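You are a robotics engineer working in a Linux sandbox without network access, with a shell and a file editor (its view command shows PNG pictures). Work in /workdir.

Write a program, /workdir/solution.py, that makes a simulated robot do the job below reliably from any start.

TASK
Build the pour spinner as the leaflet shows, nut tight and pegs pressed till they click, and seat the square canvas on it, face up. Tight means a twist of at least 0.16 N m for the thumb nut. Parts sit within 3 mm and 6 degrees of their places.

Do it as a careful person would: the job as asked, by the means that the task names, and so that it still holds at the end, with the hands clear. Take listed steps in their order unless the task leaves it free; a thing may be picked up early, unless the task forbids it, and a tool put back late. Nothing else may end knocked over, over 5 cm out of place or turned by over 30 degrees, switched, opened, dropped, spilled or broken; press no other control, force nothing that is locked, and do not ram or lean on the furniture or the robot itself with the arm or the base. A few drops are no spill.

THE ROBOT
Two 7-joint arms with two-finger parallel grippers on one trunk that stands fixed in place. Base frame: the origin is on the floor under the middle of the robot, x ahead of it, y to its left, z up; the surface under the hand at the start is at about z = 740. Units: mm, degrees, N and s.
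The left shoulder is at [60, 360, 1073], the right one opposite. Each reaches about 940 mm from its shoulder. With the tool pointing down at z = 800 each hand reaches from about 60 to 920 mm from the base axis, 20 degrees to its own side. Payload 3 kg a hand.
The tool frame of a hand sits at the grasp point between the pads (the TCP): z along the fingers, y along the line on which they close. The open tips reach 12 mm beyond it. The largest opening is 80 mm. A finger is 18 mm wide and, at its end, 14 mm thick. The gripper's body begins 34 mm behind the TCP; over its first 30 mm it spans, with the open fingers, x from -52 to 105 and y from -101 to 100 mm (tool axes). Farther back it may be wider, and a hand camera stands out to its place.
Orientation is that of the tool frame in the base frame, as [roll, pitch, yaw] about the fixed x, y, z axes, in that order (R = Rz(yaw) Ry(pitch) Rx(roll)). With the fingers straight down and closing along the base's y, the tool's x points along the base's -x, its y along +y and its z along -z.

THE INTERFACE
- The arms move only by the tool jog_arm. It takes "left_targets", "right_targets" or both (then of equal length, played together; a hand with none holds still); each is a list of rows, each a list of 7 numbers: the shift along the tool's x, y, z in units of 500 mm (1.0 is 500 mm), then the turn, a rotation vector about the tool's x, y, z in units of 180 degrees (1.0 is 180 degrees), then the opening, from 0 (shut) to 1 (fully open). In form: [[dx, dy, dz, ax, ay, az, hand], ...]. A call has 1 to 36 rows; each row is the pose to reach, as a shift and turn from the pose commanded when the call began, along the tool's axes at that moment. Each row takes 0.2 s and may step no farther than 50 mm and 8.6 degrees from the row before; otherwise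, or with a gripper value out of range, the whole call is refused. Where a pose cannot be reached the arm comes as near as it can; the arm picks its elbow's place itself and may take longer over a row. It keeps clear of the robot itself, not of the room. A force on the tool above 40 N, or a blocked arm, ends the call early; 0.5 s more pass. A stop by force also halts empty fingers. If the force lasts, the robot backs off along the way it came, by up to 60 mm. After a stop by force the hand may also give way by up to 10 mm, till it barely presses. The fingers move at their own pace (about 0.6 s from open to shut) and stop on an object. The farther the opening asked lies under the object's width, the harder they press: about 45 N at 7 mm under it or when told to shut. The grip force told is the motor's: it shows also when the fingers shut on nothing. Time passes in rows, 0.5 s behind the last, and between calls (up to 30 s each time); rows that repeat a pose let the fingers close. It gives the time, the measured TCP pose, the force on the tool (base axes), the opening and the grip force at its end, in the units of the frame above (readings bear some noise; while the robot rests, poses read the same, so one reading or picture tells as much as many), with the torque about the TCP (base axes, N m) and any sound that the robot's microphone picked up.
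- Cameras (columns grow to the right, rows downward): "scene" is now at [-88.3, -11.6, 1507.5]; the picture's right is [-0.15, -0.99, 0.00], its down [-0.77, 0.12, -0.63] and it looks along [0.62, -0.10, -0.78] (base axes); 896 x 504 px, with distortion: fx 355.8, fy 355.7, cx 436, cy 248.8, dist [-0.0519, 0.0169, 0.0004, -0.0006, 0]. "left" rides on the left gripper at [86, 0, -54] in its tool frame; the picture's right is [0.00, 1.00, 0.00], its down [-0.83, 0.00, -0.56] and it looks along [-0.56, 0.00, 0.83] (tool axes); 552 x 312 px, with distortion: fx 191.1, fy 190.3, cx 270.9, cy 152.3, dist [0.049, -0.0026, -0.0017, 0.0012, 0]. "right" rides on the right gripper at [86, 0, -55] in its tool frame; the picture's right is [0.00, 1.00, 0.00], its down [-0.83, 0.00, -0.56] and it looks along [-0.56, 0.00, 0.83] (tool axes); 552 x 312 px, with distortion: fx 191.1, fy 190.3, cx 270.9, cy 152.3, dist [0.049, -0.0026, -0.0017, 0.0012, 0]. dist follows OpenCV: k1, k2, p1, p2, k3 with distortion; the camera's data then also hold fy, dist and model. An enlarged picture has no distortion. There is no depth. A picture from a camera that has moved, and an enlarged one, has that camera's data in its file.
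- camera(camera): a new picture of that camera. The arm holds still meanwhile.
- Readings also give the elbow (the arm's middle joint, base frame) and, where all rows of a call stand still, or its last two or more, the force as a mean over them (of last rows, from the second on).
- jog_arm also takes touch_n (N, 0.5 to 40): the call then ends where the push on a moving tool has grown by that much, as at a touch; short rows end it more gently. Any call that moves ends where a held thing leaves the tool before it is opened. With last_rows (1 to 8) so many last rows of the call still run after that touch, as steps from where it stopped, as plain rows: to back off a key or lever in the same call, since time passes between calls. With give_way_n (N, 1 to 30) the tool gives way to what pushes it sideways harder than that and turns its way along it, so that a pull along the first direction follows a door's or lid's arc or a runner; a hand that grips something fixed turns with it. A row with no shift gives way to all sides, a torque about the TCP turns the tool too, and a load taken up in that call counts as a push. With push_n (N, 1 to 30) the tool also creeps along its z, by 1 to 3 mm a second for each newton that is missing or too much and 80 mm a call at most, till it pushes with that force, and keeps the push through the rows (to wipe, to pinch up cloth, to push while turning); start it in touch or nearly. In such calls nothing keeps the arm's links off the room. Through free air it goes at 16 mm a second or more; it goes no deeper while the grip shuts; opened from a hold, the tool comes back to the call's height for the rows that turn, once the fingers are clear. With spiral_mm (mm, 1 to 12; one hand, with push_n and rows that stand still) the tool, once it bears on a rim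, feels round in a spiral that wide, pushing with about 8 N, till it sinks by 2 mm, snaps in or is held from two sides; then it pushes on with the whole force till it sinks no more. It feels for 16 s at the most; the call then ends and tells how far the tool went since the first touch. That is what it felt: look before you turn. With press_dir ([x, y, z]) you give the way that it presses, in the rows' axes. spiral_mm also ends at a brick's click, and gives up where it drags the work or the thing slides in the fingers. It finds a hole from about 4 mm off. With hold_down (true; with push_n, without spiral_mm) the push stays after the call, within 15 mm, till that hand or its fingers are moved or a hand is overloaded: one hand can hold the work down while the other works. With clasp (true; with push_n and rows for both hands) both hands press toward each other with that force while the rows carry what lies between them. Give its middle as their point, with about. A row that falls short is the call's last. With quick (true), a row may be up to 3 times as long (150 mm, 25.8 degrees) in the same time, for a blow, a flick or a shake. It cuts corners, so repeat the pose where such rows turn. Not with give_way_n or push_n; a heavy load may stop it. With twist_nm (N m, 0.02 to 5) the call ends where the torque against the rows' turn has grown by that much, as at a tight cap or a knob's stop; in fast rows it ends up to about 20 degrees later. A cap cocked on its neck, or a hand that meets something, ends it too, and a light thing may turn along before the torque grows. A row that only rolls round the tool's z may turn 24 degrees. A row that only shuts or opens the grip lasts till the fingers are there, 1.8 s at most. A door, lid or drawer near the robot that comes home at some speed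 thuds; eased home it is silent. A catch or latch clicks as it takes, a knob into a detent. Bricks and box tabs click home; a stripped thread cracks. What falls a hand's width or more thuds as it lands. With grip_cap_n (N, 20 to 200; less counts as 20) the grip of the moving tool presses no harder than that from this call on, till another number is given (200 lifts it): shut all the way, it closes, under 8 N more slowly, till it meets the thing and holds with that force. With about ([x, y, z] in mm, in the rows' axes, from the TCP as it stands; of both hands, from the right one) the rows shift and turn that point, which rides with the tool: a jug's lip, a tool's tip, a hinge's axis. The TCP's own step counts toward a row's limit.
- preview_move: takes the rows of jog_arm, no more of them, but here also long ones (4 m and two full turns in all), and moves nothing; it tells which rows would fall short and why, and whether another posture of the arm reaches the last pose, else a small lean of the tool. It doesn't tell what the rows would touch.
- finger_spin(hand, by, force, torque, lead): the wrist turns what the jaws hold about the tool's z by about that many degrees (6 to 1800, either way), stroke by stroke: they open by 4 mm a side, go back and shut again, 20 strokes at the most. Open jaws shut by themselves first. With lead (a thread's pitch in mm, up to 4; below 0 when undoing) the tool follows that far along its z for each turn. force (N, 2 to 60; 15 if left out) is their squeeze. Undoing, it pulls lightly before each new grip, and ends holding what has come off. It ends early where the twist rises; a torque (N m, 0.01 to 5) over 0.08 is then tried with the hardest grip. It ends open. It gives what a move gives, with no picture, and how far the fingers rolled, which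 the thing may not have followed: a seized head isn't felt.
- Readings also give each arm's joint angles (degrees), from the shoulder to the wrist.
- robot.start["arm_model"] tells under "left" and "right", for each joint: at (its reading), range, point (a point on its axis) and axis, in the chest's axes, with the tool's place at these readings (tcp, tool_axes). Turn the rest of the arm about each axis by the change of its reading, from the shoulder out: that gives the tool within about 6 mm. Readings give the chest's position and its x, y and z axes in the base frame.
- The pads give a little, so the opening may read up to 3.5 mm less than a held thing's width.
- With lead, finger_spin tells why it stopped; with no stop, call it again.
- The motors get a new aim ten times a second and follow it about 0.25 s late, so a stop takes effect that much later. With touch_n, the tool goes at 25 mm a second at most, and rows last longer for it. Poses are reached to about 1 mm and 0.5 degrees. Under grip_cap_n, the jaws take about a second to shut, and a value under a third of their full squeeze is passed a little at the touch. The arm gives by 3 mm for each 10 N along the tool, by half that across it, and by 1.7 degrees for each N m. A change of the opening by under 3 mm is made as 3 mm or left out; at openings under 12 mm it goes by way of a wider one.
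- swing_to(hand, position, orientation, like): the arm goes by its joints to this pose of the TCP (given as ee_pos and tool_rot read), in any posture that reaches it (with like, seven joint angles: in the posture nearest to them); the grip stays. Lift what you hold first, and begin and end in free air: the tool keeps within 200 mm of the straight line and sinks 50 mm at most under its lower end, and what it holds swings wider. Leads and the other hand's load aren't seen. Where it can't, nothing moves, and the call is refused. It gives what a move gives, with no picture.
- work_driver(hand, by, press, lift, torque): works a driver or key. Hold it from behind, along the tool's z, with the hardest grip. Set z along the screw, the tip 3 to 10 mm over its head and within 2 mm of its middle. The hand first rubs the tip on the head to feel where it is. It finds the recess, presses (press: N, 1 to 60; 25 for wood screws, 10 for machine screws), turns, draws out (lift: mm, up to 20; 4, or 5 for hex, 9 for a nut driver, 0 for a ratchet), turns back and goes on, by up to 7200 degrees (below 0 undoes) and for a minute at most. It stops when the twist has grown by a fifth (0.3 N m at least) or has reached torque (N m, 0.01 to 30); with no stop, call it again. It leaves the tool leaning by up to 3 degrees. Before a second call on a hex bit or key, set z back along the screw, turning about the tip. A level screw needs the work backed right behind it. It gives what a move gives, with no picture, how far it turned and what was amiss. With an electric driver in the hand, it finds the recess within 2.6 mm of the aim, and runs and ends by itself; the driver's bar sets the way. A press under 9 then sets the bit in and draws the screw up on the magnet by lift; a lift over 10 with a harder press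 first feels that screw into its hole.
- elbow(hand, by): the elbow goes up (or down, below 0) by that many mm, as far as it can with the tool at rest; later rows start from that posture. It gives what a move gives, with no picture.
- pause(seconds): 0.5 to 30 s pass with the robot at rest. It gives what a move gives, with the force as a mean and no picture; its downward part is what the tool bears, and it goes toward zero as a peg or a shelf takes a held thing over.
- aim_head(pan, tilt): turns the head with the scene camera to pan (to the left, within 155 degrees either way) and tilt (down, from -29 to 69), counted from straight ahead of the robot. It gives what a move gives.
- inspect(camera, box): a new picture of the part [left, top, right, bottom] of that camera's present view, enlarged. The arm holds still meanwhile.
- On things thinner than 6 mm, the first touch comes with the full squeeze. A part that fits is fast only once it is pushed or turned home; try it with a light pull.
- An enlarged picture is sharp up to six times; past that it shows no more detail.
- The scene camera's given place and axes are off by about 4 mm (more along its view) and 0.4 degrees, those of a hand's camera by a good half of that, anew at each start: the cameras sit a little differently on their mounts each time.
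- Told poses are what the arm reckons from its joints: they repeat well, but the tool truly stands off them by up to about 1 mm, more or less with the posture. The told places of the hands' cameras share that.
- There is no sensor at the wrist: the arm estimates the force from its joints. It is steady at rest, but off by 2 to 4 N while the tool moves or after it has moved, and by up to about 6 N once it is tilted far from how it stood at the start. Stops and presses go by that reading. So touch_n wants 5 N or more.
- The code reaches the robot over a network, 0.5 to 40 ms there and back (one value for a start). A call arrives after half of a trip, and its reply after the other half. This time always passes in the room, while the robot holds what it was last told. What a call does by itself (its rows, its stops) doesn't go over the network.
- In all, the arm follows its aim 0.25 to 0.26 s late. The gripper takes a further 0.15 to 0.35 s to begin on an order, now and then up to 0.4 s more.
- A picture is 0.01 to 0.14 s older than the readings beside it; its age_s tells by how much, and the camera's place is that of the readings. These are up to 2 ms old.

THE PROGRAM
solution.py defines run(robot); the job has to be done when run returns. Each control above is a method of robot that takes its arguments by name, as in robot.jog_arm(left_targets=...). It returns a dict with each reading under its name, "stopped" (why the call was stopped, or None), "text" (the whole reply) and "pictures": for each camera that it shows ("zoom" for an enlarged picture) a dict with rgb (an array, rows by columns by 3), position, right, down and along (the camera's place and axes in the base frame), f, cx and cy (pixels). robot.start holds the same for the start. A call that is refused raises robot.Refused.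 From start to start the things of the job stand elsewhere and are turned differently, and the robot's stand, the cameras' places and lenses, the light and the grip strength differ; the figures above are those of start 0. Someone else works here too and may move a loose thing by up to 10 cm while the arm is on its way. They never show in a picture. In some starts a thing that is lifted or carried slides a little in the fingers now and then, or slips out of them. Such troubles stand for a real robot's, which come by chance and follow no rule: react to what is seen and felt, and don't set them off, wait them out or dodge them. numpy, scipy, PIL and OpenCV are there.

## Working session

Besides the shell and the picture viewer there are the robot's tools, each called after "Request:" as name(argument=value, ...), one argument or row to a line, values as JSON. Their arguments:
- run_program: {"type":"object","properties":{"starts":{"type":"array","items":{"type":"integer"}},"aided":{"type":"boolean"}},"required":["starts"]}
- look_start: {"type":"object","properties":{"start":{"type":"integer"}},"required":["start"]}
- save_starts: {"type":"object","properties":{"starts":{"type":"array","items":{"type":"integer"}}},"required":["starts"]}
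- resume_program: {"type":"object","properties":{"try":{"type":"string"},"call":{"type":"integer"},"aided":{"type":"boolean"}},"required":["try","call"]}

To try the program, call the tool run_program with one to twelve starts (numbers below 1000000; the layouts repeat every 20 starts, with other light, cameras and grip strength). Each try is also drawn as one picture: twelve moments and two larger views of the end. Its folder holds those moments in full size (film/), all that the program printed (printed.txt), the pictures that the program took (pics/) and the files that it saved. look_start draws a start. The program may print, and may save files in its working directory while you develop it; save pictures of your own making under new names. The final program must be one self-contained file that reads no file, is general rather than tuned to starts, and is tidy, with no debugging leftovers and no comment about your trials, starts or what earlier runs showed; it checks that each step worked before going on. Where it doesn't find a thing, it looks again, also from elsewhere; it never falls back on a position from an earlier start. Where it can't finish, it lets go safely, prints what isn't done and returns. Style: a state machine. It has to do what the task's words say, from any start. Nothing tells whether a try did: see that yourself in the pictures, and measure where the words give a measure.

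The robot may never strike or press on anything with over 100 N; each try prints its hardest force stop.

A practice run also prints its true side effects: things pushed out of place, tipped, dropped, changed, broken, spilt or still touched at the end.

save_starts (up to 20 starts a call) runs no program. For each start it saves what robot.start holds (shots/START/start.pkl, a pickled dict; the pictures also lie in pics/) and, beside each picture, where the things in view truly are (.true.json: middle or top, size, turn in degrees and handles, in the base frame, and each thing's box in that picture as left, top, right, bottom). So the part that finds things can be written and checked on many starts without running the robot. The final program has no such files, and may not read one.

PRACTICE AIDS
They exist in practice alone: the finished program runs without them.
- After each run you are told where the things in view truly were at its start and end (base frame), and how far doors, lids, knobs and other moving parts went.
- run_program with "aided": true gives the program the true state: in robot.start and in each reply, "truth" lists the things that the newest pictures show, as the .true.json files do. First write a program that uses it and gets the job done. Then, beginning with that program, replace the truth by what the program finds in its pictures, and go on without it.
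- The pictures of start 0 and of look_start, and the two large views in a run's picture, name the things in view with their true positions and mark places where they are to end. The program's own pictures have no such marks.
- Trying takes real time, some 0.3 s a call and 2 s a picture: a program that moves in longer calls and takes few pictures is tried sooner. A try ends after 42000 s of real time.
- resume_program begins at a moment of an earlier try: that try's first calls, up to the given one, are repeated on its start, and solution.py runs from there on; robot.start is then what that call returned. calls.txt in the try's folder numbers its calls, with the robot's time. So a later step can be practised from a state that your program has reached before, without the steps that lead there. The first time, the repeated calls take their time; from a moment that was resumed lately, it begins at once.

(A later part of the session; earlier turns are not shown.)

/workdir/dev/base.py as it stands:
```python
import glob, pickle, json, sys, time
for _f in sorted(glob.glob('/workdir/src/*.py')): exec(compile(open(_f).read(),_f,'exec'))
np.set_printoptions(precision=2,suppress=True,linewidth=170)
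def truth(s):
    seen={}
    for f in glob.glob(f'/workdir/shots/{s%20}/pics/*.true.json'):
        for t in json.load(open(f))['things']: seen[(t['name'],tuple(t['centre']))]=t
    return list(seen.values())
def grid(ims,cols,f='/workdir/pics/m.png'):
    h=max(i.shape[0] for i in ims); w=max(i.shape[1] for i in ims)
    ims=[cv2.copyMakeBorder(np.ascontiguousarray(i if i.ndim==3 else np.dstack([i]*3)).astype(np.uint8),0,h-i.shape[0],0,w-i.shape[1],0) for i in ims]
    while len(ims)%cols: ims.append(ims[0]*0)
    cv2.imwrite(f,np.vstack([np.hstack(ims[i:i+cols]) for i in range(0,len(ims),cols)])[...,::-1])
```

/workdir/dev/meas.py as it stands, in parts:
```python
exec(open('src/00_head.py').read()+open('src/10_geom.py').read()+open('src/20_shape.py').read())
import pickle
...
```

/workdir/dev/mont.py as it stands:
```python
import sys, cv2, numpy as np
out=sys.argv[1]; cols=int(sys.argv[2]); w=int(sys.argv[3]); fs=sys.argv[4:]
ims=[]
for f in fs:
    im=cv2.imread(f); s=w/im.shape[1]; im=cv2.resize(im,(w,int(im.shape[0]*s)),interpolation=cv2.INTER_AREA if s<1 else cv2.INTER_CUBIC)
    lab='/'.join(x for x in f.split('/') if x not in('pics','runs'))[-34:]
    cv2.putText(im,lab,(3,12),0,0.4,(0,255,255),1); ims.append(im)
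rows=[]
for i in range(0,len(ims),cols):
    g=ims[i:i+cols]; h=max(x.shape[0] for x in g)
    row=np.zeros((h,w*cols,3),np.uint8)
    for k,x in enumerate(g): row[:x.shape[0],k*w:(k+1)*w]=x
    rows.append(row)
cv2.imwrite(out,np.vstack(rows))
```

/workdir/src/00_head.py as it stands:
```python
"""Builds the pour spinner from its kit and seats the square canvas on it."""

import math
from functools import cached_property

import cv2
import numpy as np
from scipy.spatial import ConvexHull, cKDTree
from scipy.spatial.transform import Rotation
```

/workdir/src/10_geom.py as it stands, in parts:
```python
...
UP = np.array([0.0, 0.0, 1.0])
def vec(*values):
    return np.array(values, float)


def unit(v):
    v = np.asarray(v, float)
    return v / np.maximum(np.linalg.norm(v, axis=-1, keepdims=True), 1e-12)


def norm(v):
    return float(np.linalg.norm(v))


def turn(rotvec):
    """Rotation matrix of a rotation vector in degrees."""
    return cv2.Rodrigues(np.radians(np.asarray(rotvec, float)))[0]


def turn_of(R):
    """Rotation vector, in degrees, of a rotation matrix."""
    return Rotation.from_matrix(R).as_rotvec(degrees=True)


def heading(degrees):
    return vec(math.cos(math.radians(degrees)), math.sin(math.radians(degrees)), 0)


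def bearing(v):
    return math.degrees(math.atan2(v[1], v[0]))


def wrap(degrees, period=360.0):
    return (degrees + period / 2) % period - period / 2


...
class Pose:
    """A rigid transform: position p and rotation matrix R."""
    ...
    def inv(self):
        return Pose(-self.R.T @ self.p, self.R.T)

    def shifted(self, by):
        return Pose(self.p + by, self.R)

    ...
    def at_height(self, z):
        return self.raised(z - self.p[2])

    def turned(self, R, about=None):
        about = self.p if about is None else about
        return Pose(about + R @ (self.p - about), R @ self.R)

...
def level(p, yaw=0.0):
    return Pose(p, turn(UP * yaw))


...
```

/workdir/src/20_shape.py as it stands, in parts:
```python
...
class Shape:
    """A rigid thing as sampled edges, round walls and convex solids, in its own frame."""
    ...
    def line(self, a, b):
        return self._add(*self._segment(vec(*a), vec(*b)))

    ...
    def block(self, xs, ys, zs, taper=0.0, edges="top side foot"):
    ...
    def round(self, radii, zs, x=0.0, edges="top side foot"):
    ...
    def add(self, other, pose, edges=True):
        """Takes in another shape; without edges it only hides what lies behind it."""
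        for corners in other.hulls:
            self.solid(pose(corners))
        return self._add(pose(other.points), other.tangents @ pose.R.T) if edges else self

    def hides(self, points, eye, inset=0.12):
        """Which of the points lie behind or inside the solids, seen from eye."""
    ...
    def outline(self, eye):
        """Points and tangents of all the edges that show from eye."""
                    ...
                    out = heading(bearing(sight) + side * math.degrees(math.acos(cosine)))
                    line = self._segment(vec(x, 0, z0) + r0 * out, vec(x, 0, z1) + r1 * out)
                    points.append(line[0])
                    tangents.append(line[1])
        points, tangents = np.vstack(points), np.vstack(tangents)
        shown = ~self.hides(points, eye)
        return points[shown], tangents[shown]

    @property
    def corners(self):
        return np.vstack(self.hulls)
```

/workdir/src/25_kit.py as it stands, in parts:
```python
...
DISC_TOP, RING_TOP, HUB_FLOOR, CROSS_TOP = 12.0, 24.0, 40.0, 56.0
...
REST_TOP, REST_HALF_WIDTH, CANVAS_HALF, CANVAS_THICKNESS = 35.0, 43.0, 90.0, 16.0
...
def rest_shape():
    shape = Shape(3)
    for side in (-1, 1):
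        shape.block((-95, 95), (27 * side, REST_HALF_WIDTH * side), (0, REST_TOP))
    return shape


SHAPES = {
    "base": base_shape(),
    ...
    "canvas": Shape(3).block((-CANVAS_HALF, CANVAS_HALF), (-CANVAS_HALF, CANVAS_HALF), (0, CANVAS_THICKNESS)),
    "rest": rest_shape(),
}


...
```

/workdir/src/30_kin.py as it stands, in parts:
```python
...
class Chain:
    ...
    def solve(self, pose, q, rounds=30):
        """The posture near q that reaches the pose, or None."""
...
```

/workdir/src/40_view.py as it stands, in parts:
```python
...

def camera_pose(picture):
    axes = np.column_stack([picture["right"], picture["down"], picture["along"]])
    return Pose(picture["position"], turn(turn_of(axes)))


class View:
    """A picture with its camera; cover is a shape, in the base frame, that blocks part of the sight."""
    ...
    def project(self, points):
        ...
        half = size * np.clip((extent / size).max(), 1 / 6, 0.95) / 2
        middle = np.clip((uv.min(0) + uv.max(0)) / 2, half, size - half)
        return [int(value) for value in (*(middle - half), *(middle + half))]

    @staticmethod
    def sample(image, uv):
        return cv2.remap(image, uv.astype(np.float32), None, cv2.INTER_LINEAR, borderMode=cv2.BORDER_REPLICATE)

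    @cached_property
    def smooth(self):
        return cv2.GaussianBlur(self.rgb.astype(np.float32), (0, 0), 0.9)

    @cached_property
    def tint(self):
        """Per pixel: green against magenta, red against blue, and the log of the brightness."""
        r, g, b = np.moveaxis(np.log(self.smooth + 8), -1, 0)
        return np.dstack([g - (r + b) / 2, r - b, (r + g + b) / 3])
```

View /workdir/pics/m.png

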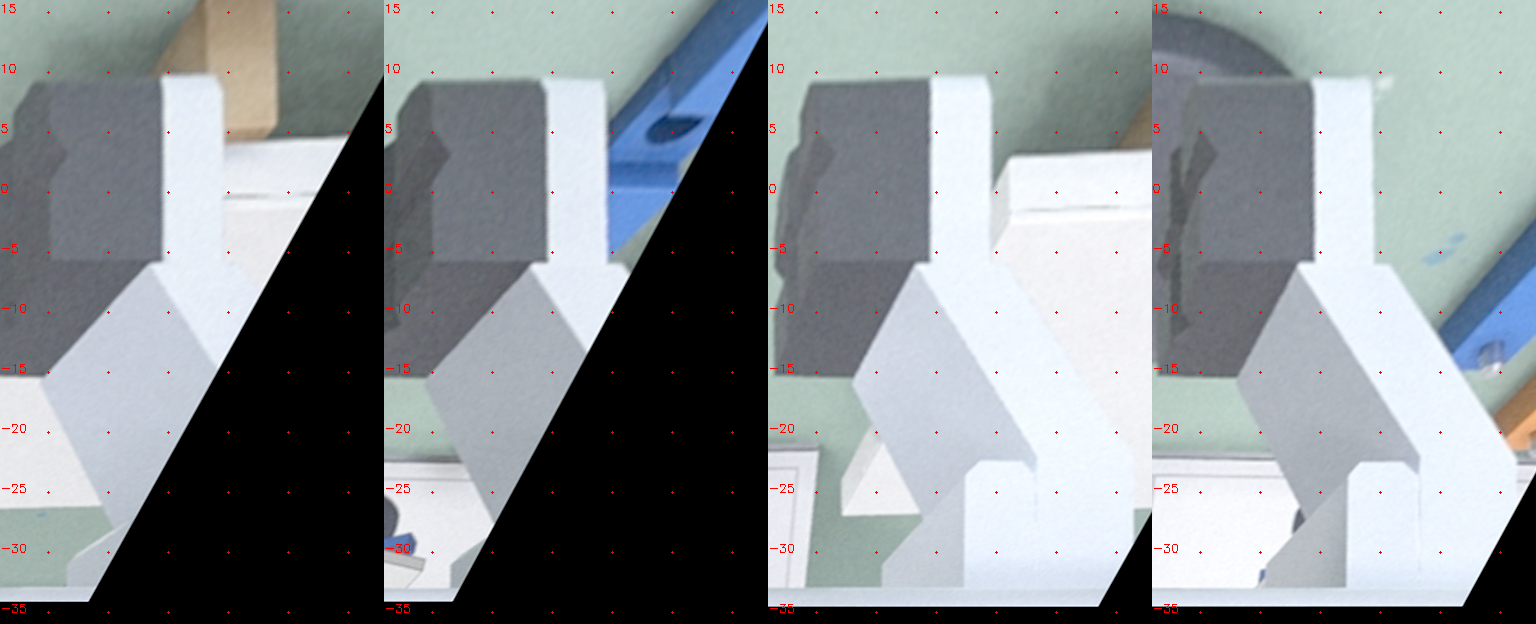

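```bash
cd /workdir
python3 - <<'EOF'
p='src/25_kit.py'; s=open(p).read()
s=s.replace('''SHAPES = {''','''def leaflet_shape():
    """The leaning board, from the middle of its foot."""
    return Shape(6).add(Shape(6).block((0, 7), (-210, 210), (0, 293)), Pose(UP * 2, turn((0, 26, 0))))


def pads_shape(opening):
    """The edges of the finger pads that the hand's own camera sees, in the tool frame."""
    shape = Shape(0.5)
    for side in (-1, 1):
        face, root, back = (side * (opening / 2 + depth) for depth in (1.0, 8.4, 9.5))
        shape.line((8.75, back, -5), (8.75, back, 8)).line((8, root, -6), (-8, root, -6))
        shape.line((-8.75, face, -6), (-8.75, root, -6)).line((8.75, face, 9.2), (8.75, root, 9.2))
    return shape


SHAPES = {''').replace('''    "rest": rest_shape(),
''','''    "rest": rest_shape(),
    "leaflet": leaflet_shape(),
''')
open(p,'w').write(s)
p='src/20_shape.py'; s=open(p).read()
s=s.replace('''    @property
    def corners(self):
        return np.vstack(self.hulls)
''','''    @cached_property
    def corners(self):
        return np.vstack(self.hulls)

    @cached_property
    def middle(self):
        return (self.points.min(0) + self.points.max(0)) / 2

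    @cached_property
    def cloud(self):
        """Points that fill the shape, for keeping clear of it."""
        axes = [np.linspace(low + 0.2, high - 0.2, int((high - low) / 6) + 2)
                for low, high in zip(self.corners.min(0), self.corners.max(0))]
        grid = np.stack(np.meshgrid(*axes), -1).reshape(-1, 3)
        inside = np.any([(grid @ planes[:, :3].T + planes[:, 3]).max(1) < 0 for planes in self.solids], axis=0)
        return np.vstack([grid[inside], self.points[::4]])
''')
open(p,'w').write(s)
p='src/40_view.py'; s=open(p).read()
s=s.rstrip('\n')+'''

    def mask(self, kind):
        """The pixels that have the colour of a kind of thing, judged against the bench's colour."""
        green, red, light = np.moveaxis(self.tint - self.bench_tint, -1, 0)
        return COLOURS[kind](green, red, light).astype(np.uint8)

    def on_plane(self, uv, z):
        """Where the ray through a pixel meets the height z."""
        f = self.picture["f"]
        lens = np.array([[f, 0, self.picture["cx"]], [0, self.picture.get("fy", f), self.picture["cy"]], [0, 0, 1]])
        dist = self.picture.get("dist")
        x, y = cv2.undistortPoints(vec(*uv)[None, None], lens, None if dist is None else vec(*dist)).ravel()
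        ray = self.pose.R @ vec(x, y, 1)
        return self.pose.p + ray * (z - self.pose.p[2]) / min(ray[2], -1e-3)

    def plan(self, image, points):
        """The image laid out over a grid of points, and which of them the picture covers."""
        uv = self.project(points)
        return self.sample(image.astype(np.float32), uv), self.inside(uv)

    def silhouette(self, shape, pose, corner, zoom, size):
        """The shape's filled outline in a window of the picture."""
        image = np.zeros((size, size), np.uint8)
        uv = np.round((self.project(pose(shape.corners)) - corner) * zoom * 16).astype(np.int32)
        for hull in np.split(uv, np.cumsum([len(corners) for corners in shape.hulls])[:-1]):
            cv2.fillConvexPoly(image, cv2.convexHull(hull), 1, shift=4)
        return image


'''
s=s.replace('''def camera_pose(''','''COLOURS = {
    "bench": lambda green, red, light: (np.abs(green) < 0.055) & (red > -0.13) & (red < 0.2),
    "base": lambda green, red, light: (green < -0.055) & (np.abs(red) < 0.35) & (light < -0.3),
    "ring": lambda green, red, light: (green < -0.05) & (green > -0.22) & (red > 0.01) & (red < 0.3),
    "hub": lambda green, red, light: (green < -0.06) & (green > -0.25) & (red > -0.2) & (red < 0.05),
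    "blue arm": lambda green, red, light: red < -0.55,
    "orange arm": lambda green, red, light: (red > 0.75) & (green > -0.28 * red) & (green < 0.06 * red),
    "nut": lambda green, red, light: (red > 0.4) & (green > 0.07 * red),
    "peg": lambda green, red, light: (red > 0.45) & (green < -0.33 * red),
    "canvas": lambda green, red, light: (green < -0.055) & (np.abs(red - 0.1) < 0.15) & (light > -0.25),
}


def camera_pose(''')
open(p,'w').write(s)
EOF
cat > src/45_fit.py <<'EOF'
# ------------------------------------------------------------------ fitting shapes to pictures

Fit = namedtuple("Fit", "pose score")

# How far a fit may stray from its guess: mm along and degrees about three axes.
ON_SUPPORT = (20, 20, 0.3, 0.01, 0.01, 20)
ROUND_ON_SUPPORT = (20, 20, 0.3, 0.01, 0.01, 0.01)
ANYWHERE = (20, 20, 20, 20, 20, 20)


def match_edges(shape, pose, view, reach):
    """Pairs the shape's visible edges with edges in the picture, within reach mm.

    Gives for each sample its place, the direction across the edge, the pixels
    per mm, the miss in pixels and whether an edge was found at all.
    """
    points, tangents = shape.outline(pose.inv()(view.pose.p))
    points, tangents = pose(points), tangents @ pose.R.T
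    shown = view.inside(view.project(points), 4) & ~view.cover.hides(points, view.pose.p, -0.8)
    points, tangents = points[shown], tangents[shown]
    if not len(points):
        return points, points, np.zeros(0), np.zeros(0), np.zeros(0, bool)
    uv = view.project(points)
    along = unit(view.project(points + 0.05 * tangents) - uv)
    normal = along[:, ::-1] * (-1, 1)
    across = unit(np.cross(points - view.pose.p, tangents))
    scale = np.sum((view.project(points + 0.05 * across) - uv) * normal, axis=1) / 0.05

    span = max(3, round(reach * float(np.median(np.abs(scale)))))
    steps = np.arange(-span - 2, span + 3)
    lines = uv[:, None] + steps[None, :, None] * normal[:, None]
    profile = sum(view.sample(view.smooth, lines + slide * along[:, None]) for slide in (-2, 0, 2)) / 3
    slope = np.linalg.norm(profile[:, 2:] - profile[:, :-2], axis=2) / 2
    before, here, after = slope[:, :-2], slope[:, 1:-1], slope[:, 2:]
    peak = (here >= before) & (here > after) & (here > view.grain)
    offset = steps[2:-2] + 0.5 * (before - after) / np.minimum(before - 2 * here + after, -1e-6)
    merit = peak * np.sqrt(here) * np.exp(-1.5 * (steps[2:-2] / span) ** 2)
    best = np.arange(len(points)), merit.argmax(1)
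    return points, across, scale, offset[best], peak[best]


def refine(shape, guess, views, freedom, axes=np.eye(3), reach=3.0):
    """Moves a guessed pose till the shape's edges lie on those of the pictures.

    The score is the share of its visible edges that then do.
    """
    pose, strayed, stiffness = guess, np.zeros(6), 1 / vec(*freedom) ** 2
    for reach in [reach] + list(np.geomspace(reach, 0.4, 6)):
        points, across, scale, miss, found = map(
            np.concatenate, zip(*(match_edges(shape, pose, view, reach) for view in views)))
        if found.sum() < 20:
            return Fit(guess, 0.0)
        pivot = pose(shape.middle)
        J = np.hstack([across @ axes, np.radians(np.cross(points - pivot, across) @ axes)]) * scale[:, None]
        J, miss, scale = J[found], miss[found], np.abs(scale[found])
        step = np.zeros(6)
        for _ in range(6):
            weight = 1 / (1 + ((miss - J @ step) / np.maximum(reach * scale / 3, 1)) ** 2) ** 2
            weight /= (3 + reach * scale) ** 2
            step = np.linalg.solve(J.T @ (J * weight[:, None]) + np.diag(stiffness),
                                   J.T @ (weight * miss) - stiffness * strayed)
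        strayed += step
        pose = pose.turned(turn(axes @ step[3:]), pivot).shifted(axes @ step[:3])
    return Fit(pose, float(np.sum(np.abs(miss - J @ step) < np.maximum(0.35 * scale, 1.2)) / len(found)))


def best_fit(fits):
    return max(fits, key=lambda fit: fit.score, default=Fit(None, 0.0))


def resting_turns(kind):
    """The ways in which a part can lie on a flat top."""
    flips = {
        "ring": [((0, 0, 0), 1), ((0, 90, 0), 180)],
        "nut": [((0, 0, 0), 1), ((0, 90, 0), 180)],
        "peg": [((0, 0, 0), 1), ((0, 90, 0), 360), ((0, 138, 0), 360)],
        "hub": [((0, 0, 0), 90), ((0, 90, 0), 360), ((0, 180, 0), 90)],
    }.get(kind, [((0, 0, 0), 180), ((90, 0, 0), 360), ((133, 0, 0), 360)])
    step = 4 if kind.endswith("arm") else 10
    return [[turn(UP * yaw) @ turn(flip) for yaw in range(0, period, step)] for flip, period in flips]


def centroid(mask):
    rows, columns = np.nonzero(mask)
    return vec(columns.mean(), rows.mean()) if len(rows) else vec(*mask.shape) / 2


def guess_from_blob(view, kind, blob, support):
    """Resting poses whose outlines cover a blob best, as fits scored by their overlap."""
    shape, size = SHAPES[kind], 96
    middle = centroid(blob)
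    zoom = size / (2.4 * np.linalg.norm(np.argwhere(blob)[:, ::-1] - middle, axis=1).max())
    corner = middle - size / 2 / zoom
    window = cv2.warpAffine(blob, np.array([[zoom, 0, -corner[0] * zoom], [0, zoom, -corner[1] * zoom]]), (size, size))
    guesses = []
    for turns in resting_turns(kind):
        height = support - ((shape.corners - shape.middle) @ turns[0][2]).min()
        fits = []
        for R in turns:
            aim = middle
            for _ in range(2):
                pose = Pose(view.on_plane(aim, height) - R @ shape.middle, R)
                drawn = view.silhouette(shape, pose, corner, zoom, size)
                aim = aim + (size / 2 - centroid(drawn)) / zoom
            fits.append(Fit(pose, np.sum(drawn & window) / max(np.sum(drawn | window), 1)))
        guesses += [fit for k, fit in enumerate(fits)
                    if fit.score >= max(fits[k - 1].score, fits[(k + 1) % len(fits)].score)]
    return sorted(guesses, key=lambda fit: -fit.score)[:6]


def find_parts(view, kind, support, wanted):
    """All parts of a kind that lie on the height support in a picture, at places that wanted accepts."""
    shape = SHAPES[kind]
    extent = np.sort(np.ptp(shape.corners, axis=0))
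    scale = view.scale(view.on_plane((view.width / 2, view.height / 2), support))
    mask = view.mask(kind)
    for operation, mm in ((cv2.MORPH_CLOSE, 1.0), (cv2.MORPH_OPEN, 1.5)):
        side = 2 * max(1, round(mm * scale)) + 1
        mask = cv2.morphologyEx(mask, operation, cv2.getStructuringElement(cv2.MORPH_ELLIPSE, (side, side)))
    found = []
    for contour in cv2.findContours(mask, cv2.RETR_EXTERNAL, cv2.CHAIN_APPROX_SIMPLE)[0]:
        place = view.on_plane(contour[:, 0].mean(0), support + extent[0] / 2)
        area = cv2.contourArea(contour) / view.scale(place) ** 2
        if not (wanted(place) and 0.4 * extent[0] < area / extent[2] < 2.5 * extent[1]):
            continue
        guesses = guess_from_blob(view, kind, cv2.drawContours(np.zeros_like(mask), [contour], 0, 1, -1), support)
        fits = []
        for guess in guesses:
            if guess.score > max(0.6, guesses[0].score - 0.12):
                fit = refine(shape, guess.pose, [view], ON_SUPPORT)
                fits.append(Fit(fit.pose, (fit.score + guess.score) / 2))
        found.append(best_fit(fits))
    return sorted((fit for fit in found if fit.score > 0.6), key=lambda fit: -fit.score)


PLAN_CELL = 4.0


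def plan_grid(z):
    """Points over the part of the bench that the arms work on."""
    x, y = np.meshgrid(np.arange(220, 1080, PLAN_CELL), np.arange(-680, 520, PLAN_CELL), indexing="ij")
    return np.dstack([x, y, np.full(x.shape, float(z))])


def match_footprint(inner, outer, grid, depth, yaws):
    """Where a flat footprint is best filled by the plan inner and bordered by the plan outer.

    depth(x, y) tells how far outside the footprint a point lies.
    """
    x, y = np.mgrid[-60:61, -60:61] * PLAN_CELL
    fits = []
    for yaw in yaws:
        cosine, sine, _ = heading(yaw)
        outside = depth(x * cosine + y * sine, y * cosine - x * sine)
        core, rim = ((outside > low) & (outside < high) for low, high in ((-30, 0), (0, 14)))
        score = sum(cv2.filter2D(image, -1, kernel / kernel.sum(), borderType=cv2.BORDER_CONSTANT)
                    for image, kernel in ((inner, core), (outer, rim))) / 2
        fits.append(Fit(level(grid.reshape(-1, 3)[score.argmax()], yaw), float(score.max())))
    return best_fit(fits)


def find_flat(view, kind, foot):
    """The base or the canvas in a wide picture, standing on the height foot."""
    top, depth, yaws = {
        "base": (DISC_TOP, lambda x, y: np.hypot(x, y) - 71, [0]),
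        "canvas": (CANVAS_THICKNESS, lambda x, y: np.maximum(abs(x), abs(y)) - CANVAS_HALF - 2, range(-45, 45, 3)),
    }[kind]
    grid = plan_grid(foot + top / 2)
    inner, outer = (np.multiply(*view.plan(view.mask(name), grid)) for name in (kind, "bench"))
    match = match_footprint(inner, outer, grid, depth, yaws)
    fit = refine(SHAPES[kind], match.pose.at_height(foot), [view], ON_SUPPORT, reach=8)
    return Fit(fit.pose, match.score)


def carve_heights(views, bench):
    """Over each cell of the plan, the lowest height at which some picture sees through to the bench."""
    grid = plan_grid(bench)
    heights = np.full(grid.shape[:2], 270.0, np.float32)
    for view in views:
        bare = cv2.morphologyEx(view.mask("bench"), cv2.MORPH_OPEN, np.ones((3, 3), np.uint8))
        for height in range(0, 270, 6):
            free, shown = view.plan(bare, grid + UP * height)
            heights[shown & (free > 0.5) & (heights > height)] = height
    return heights


def find_leaflet(heights, base):
    """The leaflet that stands behind the base, from the bench that it hides."""
    grid = plan_grid(base.p[2])
    behind = (grid[..., 0] > base.p[0] + 100) & (grid[..., 0] < base.p[0] + 260)
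    behind &= np.abs(grid[..., 1] - base.p[1]) < 340
    hidden, bare = (np.float32(behind & cells) for cells in (heights > 0, heights == 0))
    return match_footprint(hidden, bare, grid, lambda x, y: np.where(x < 50, np.maximum(-x, abs(y) - 210), 99),
                           range(-10, 11))


EOF
python3 - <<'EOF'
p='/workdir/src/40_view.py'; s=open(p).read()
s=s.replace('''    @cached_property
    def tint(''','''    @cached_property
    def grain(self):
        """The change of colour per pixel below which an edge is taken for noise."""
        slope = np.linalg.norm(self.smooth[::3, 2:] - self.smooth[::3, :-2], axis=2) / 2
        return max(1.5, 2.0 * float(np.median(slope)))

    @cached_property
    def tint(''')
open(p,'w').write(s)
EOF
sed -i 's/^import math$/import math\nfrom collections import namedtuple/' src/00_head.py
cat > dev/t2.py <<'EOF'
exec(open('dev/base.py').read())
L=[l for l in pickle.load(open('runs/004_start0/log.pkl','rb')) if l['tag']=='fingers']
for l in L:
    C=Pose(*l['pose']).inv()@camera_pose(l['pic']); f=refine(pads_shape(l['read']['right_width']),Pose(),[View(l['pic'],C)],(9,9,9,.01,.01,.01),reach=4)
    print((f.pose.inv()@C).p,f.score)
names={'ring':'thrust ring','hub':'slotted hub','blue arm':'blue spinner arm','orange arm':'orange spinner arm','nut':'thumb nut','peg':'canvas peg'}
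ims=[]
for s in (0,1,3,4,5,6):
    L=pickle.load(open(f'runs/010_start{s}/log.pkl','rb')); V=[View(l['pic']) for l in L]
    for v in V:
        t,ok=v.plan(v.tint,plan_grid(740)[20:120,50:250]); v.bench_tint=np.median(t[ok],0)
    t0=time.time(); b=find_flat(V[0],'base',740); c=find_flat(V[0],'canvas',775); print(s,'base',b.pose.p,round(b.score,2),'canvas',c.pose.p,round(c.pose.yaw,1),round(c.score,2))
    v=V[1] if s in(0,4,6) else V[0]
    for k,n in names.items():
        fs=find_parts(v,k,740,lambda p:250<p[0]<b.pose.p[0]+170 and abs(p[1]-b.pose.p[1])<450); txt=''
        for f in fs:
            m=f.pose(SHAPES[k].middle); th=min((t for t in truth(s) if t['name']==n),key=lambda t:norm(m-t['centre']))
            ya=wrap(bearing(f.pose.R[:,2])+180-th['yaw']) if k=='peg' else wrap(f.pose.yaw-th['yaw'],90) if k not in('ring','nut') else 0
            txt+=f" | {f.score:.2f} d{norm(m-th['centre']):.0f} t{f.pose.tilt:.0f} y{ya:.0f}"
        print('   ',k,txt,end='')
    print('\n    t',time.time()-t0)
    if s in (0,4,6):
        H=carve_heights(V[:1]+V[2:],740); lf=find_leaflet(H,b.pose); print('   leaflet',lf.pose.p,lf.pose.yaw,lf.score,time.time()-t0)
        f=refine(SHAPES['leaflet'],lf.pose,V[:1]+V[2:],(9,9,.1,.01,5,5),reach=10); print('   ',f.pose.p,turn_of(f.pose.R),f.score)
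        ims.append(cv2.resize(cv2.applyColorMap((np.sqrt(H/270)*255).astype(np.uint8)[::-1,::-1].copy(),cv2.COLORMAP_TURBO)[...,::-1],None,fx=1.8,fy=1.8,interpolation=0))
grid(ims,3)
EOF
python3 dev/t2.py
```

```text
[ 86.94  -0.51 -58.26] 1.0
[ 87.15  -0.34 -58.44] 0.9883720930232558
[ 87.61  -0.46 -58.51] 1.0
0 base [615.56 -94.47 740.  ] 0.92 canvas [ 635.84 -336.75  775.  ] -3.3 0.82
    ring  | 0.96 d6 t0 y0    hub  | 0.86 d5 t0 y0    blue arm  | 0.81 d6 t0 y-0    orange arm  | 0.81 d6 t0 y-0    nut  | 0.80 d5 t0 y0    peg  | 0.93 d6 t90 y-3 | 0.91 d6 t90 y1 | 0.89 d7 t90 y1 | 0.87 d5 t90 y1
    t 1.0759518146514893
   leaflet [772. -36. 740.] -2.0 0.9457671642303467 1.7055649757385254
    [762.52 -36.74 747.16] [-0.1   5.57 -1.8 ] 0.7367088607594937
1 base [ 609.96 -136.48  740.  ] 0.93 canvas [ 663.84 -409.07  775.  ] 1.7 0.8
    ring  | 0.90 d2 t0 y0    hub  | 0.88 d3 t0 y2 | 0.65 d662 t90 y-31    blue arm  | 0.89 d4 t0 y0    orange arm  | 0.84 d5 t0 y0    nut  | 0.89 d10 t90 y0    peg  | 0.87 d4 t90 y-0 | 0.86 d4 t0 y129 | 0.86 d3 t90 y0 | 0.83 d5 t138 y37
    t 1.1945388317108154
3 base [ 603.52 -145.99  739.98] 0.93 canvas [ 598.4  -402.3   774.98] 20.6 0.8
    ring  | 0.87 d11 t0 y0    hub  | 0.87 d9 t0 y-0    blue arm  | 0.89 d9 t0 y-0    orange arm  | 0.82 d10 t0 y-1    nut  | 0.93 d7 t0 y0    peg  | 0.92 d7 t90 y2 | 0.90 d6 t90 y-179 | 0.88 d17 t90 y178 | 0.87 d12 t138 y-136
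    t 1.1719906330108643
4 base [675.26 -90.66 740.02] 0.88 canvas [ 697.56 -302.38  775.02] -5.6 0.78
    ring  | 0.96 d12 t0 y0    hub  | 0.85 d7 t0 y-1    blue arm  | 0.80 d15 t0 y-1    orange arm  | 0.78 d16 t0 y-1    nut  | 0.85 d19 t0 y0    peg  | 0.95 d9 t90 y-1 | 0.91 d10 t90 y-1 | 0.90 d20 t90 y180 | 0.89 d10 t90 y-1
    t 1.0652499198913574
   leaflet [832.   -60.   740.02] -4.0 0.9246609210968018 1.6623919010162354
    [826.84 -61.87 743.03] [-0.09  2.45 -2.67] 0.5863808322824716
5 base [ 719.15 -144.63  740.01] 0.91 canvas [ 737.21 -394.9   775.01] -30.2 0.79
    ring  | 0.84 d6 t0 y0    hub  | 0.82 d8 t0 y0    blue arm  | 0.85 d7 t0 y1    orange arm  | 0.83 d7 t0 y0    nut  | 0.91 d6 t0 y0    peg  | 0.88 d7 t90 y0 | 0.88 d9 t138 y135 | 0.86 d15 t90 y176 | 0.86 d6 t138 y89
    t 1.0849270820617676
6 base [605.53 -38.74 739.99] 0.91 canvas [ 584.28 -279.68  774.99] 1.1 0.87
    ring  | 0.92 d4 t0 y0    hub  | 0.87 d6 t0 y0    blue arm  | 0.85 d7 t0 y-0    orange arm  | 0.83 d4 t0 y0    nut  | 0.82 d9 t0 y0    peg  | 0.97 d6 t90 y1 | 0.96 d6 t90 y-0 | 0.93 d5 t90 y1 | 0.90 d5 t90 y1
    t 1.0721349716186523
   leaflet [784.   -60.   739.99] 0.0 0.9866180419921875 1.7022578716278076
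    [780.67 -59.45 744.75] [0.01 3.81 0.38] 0.7562913907284768
```

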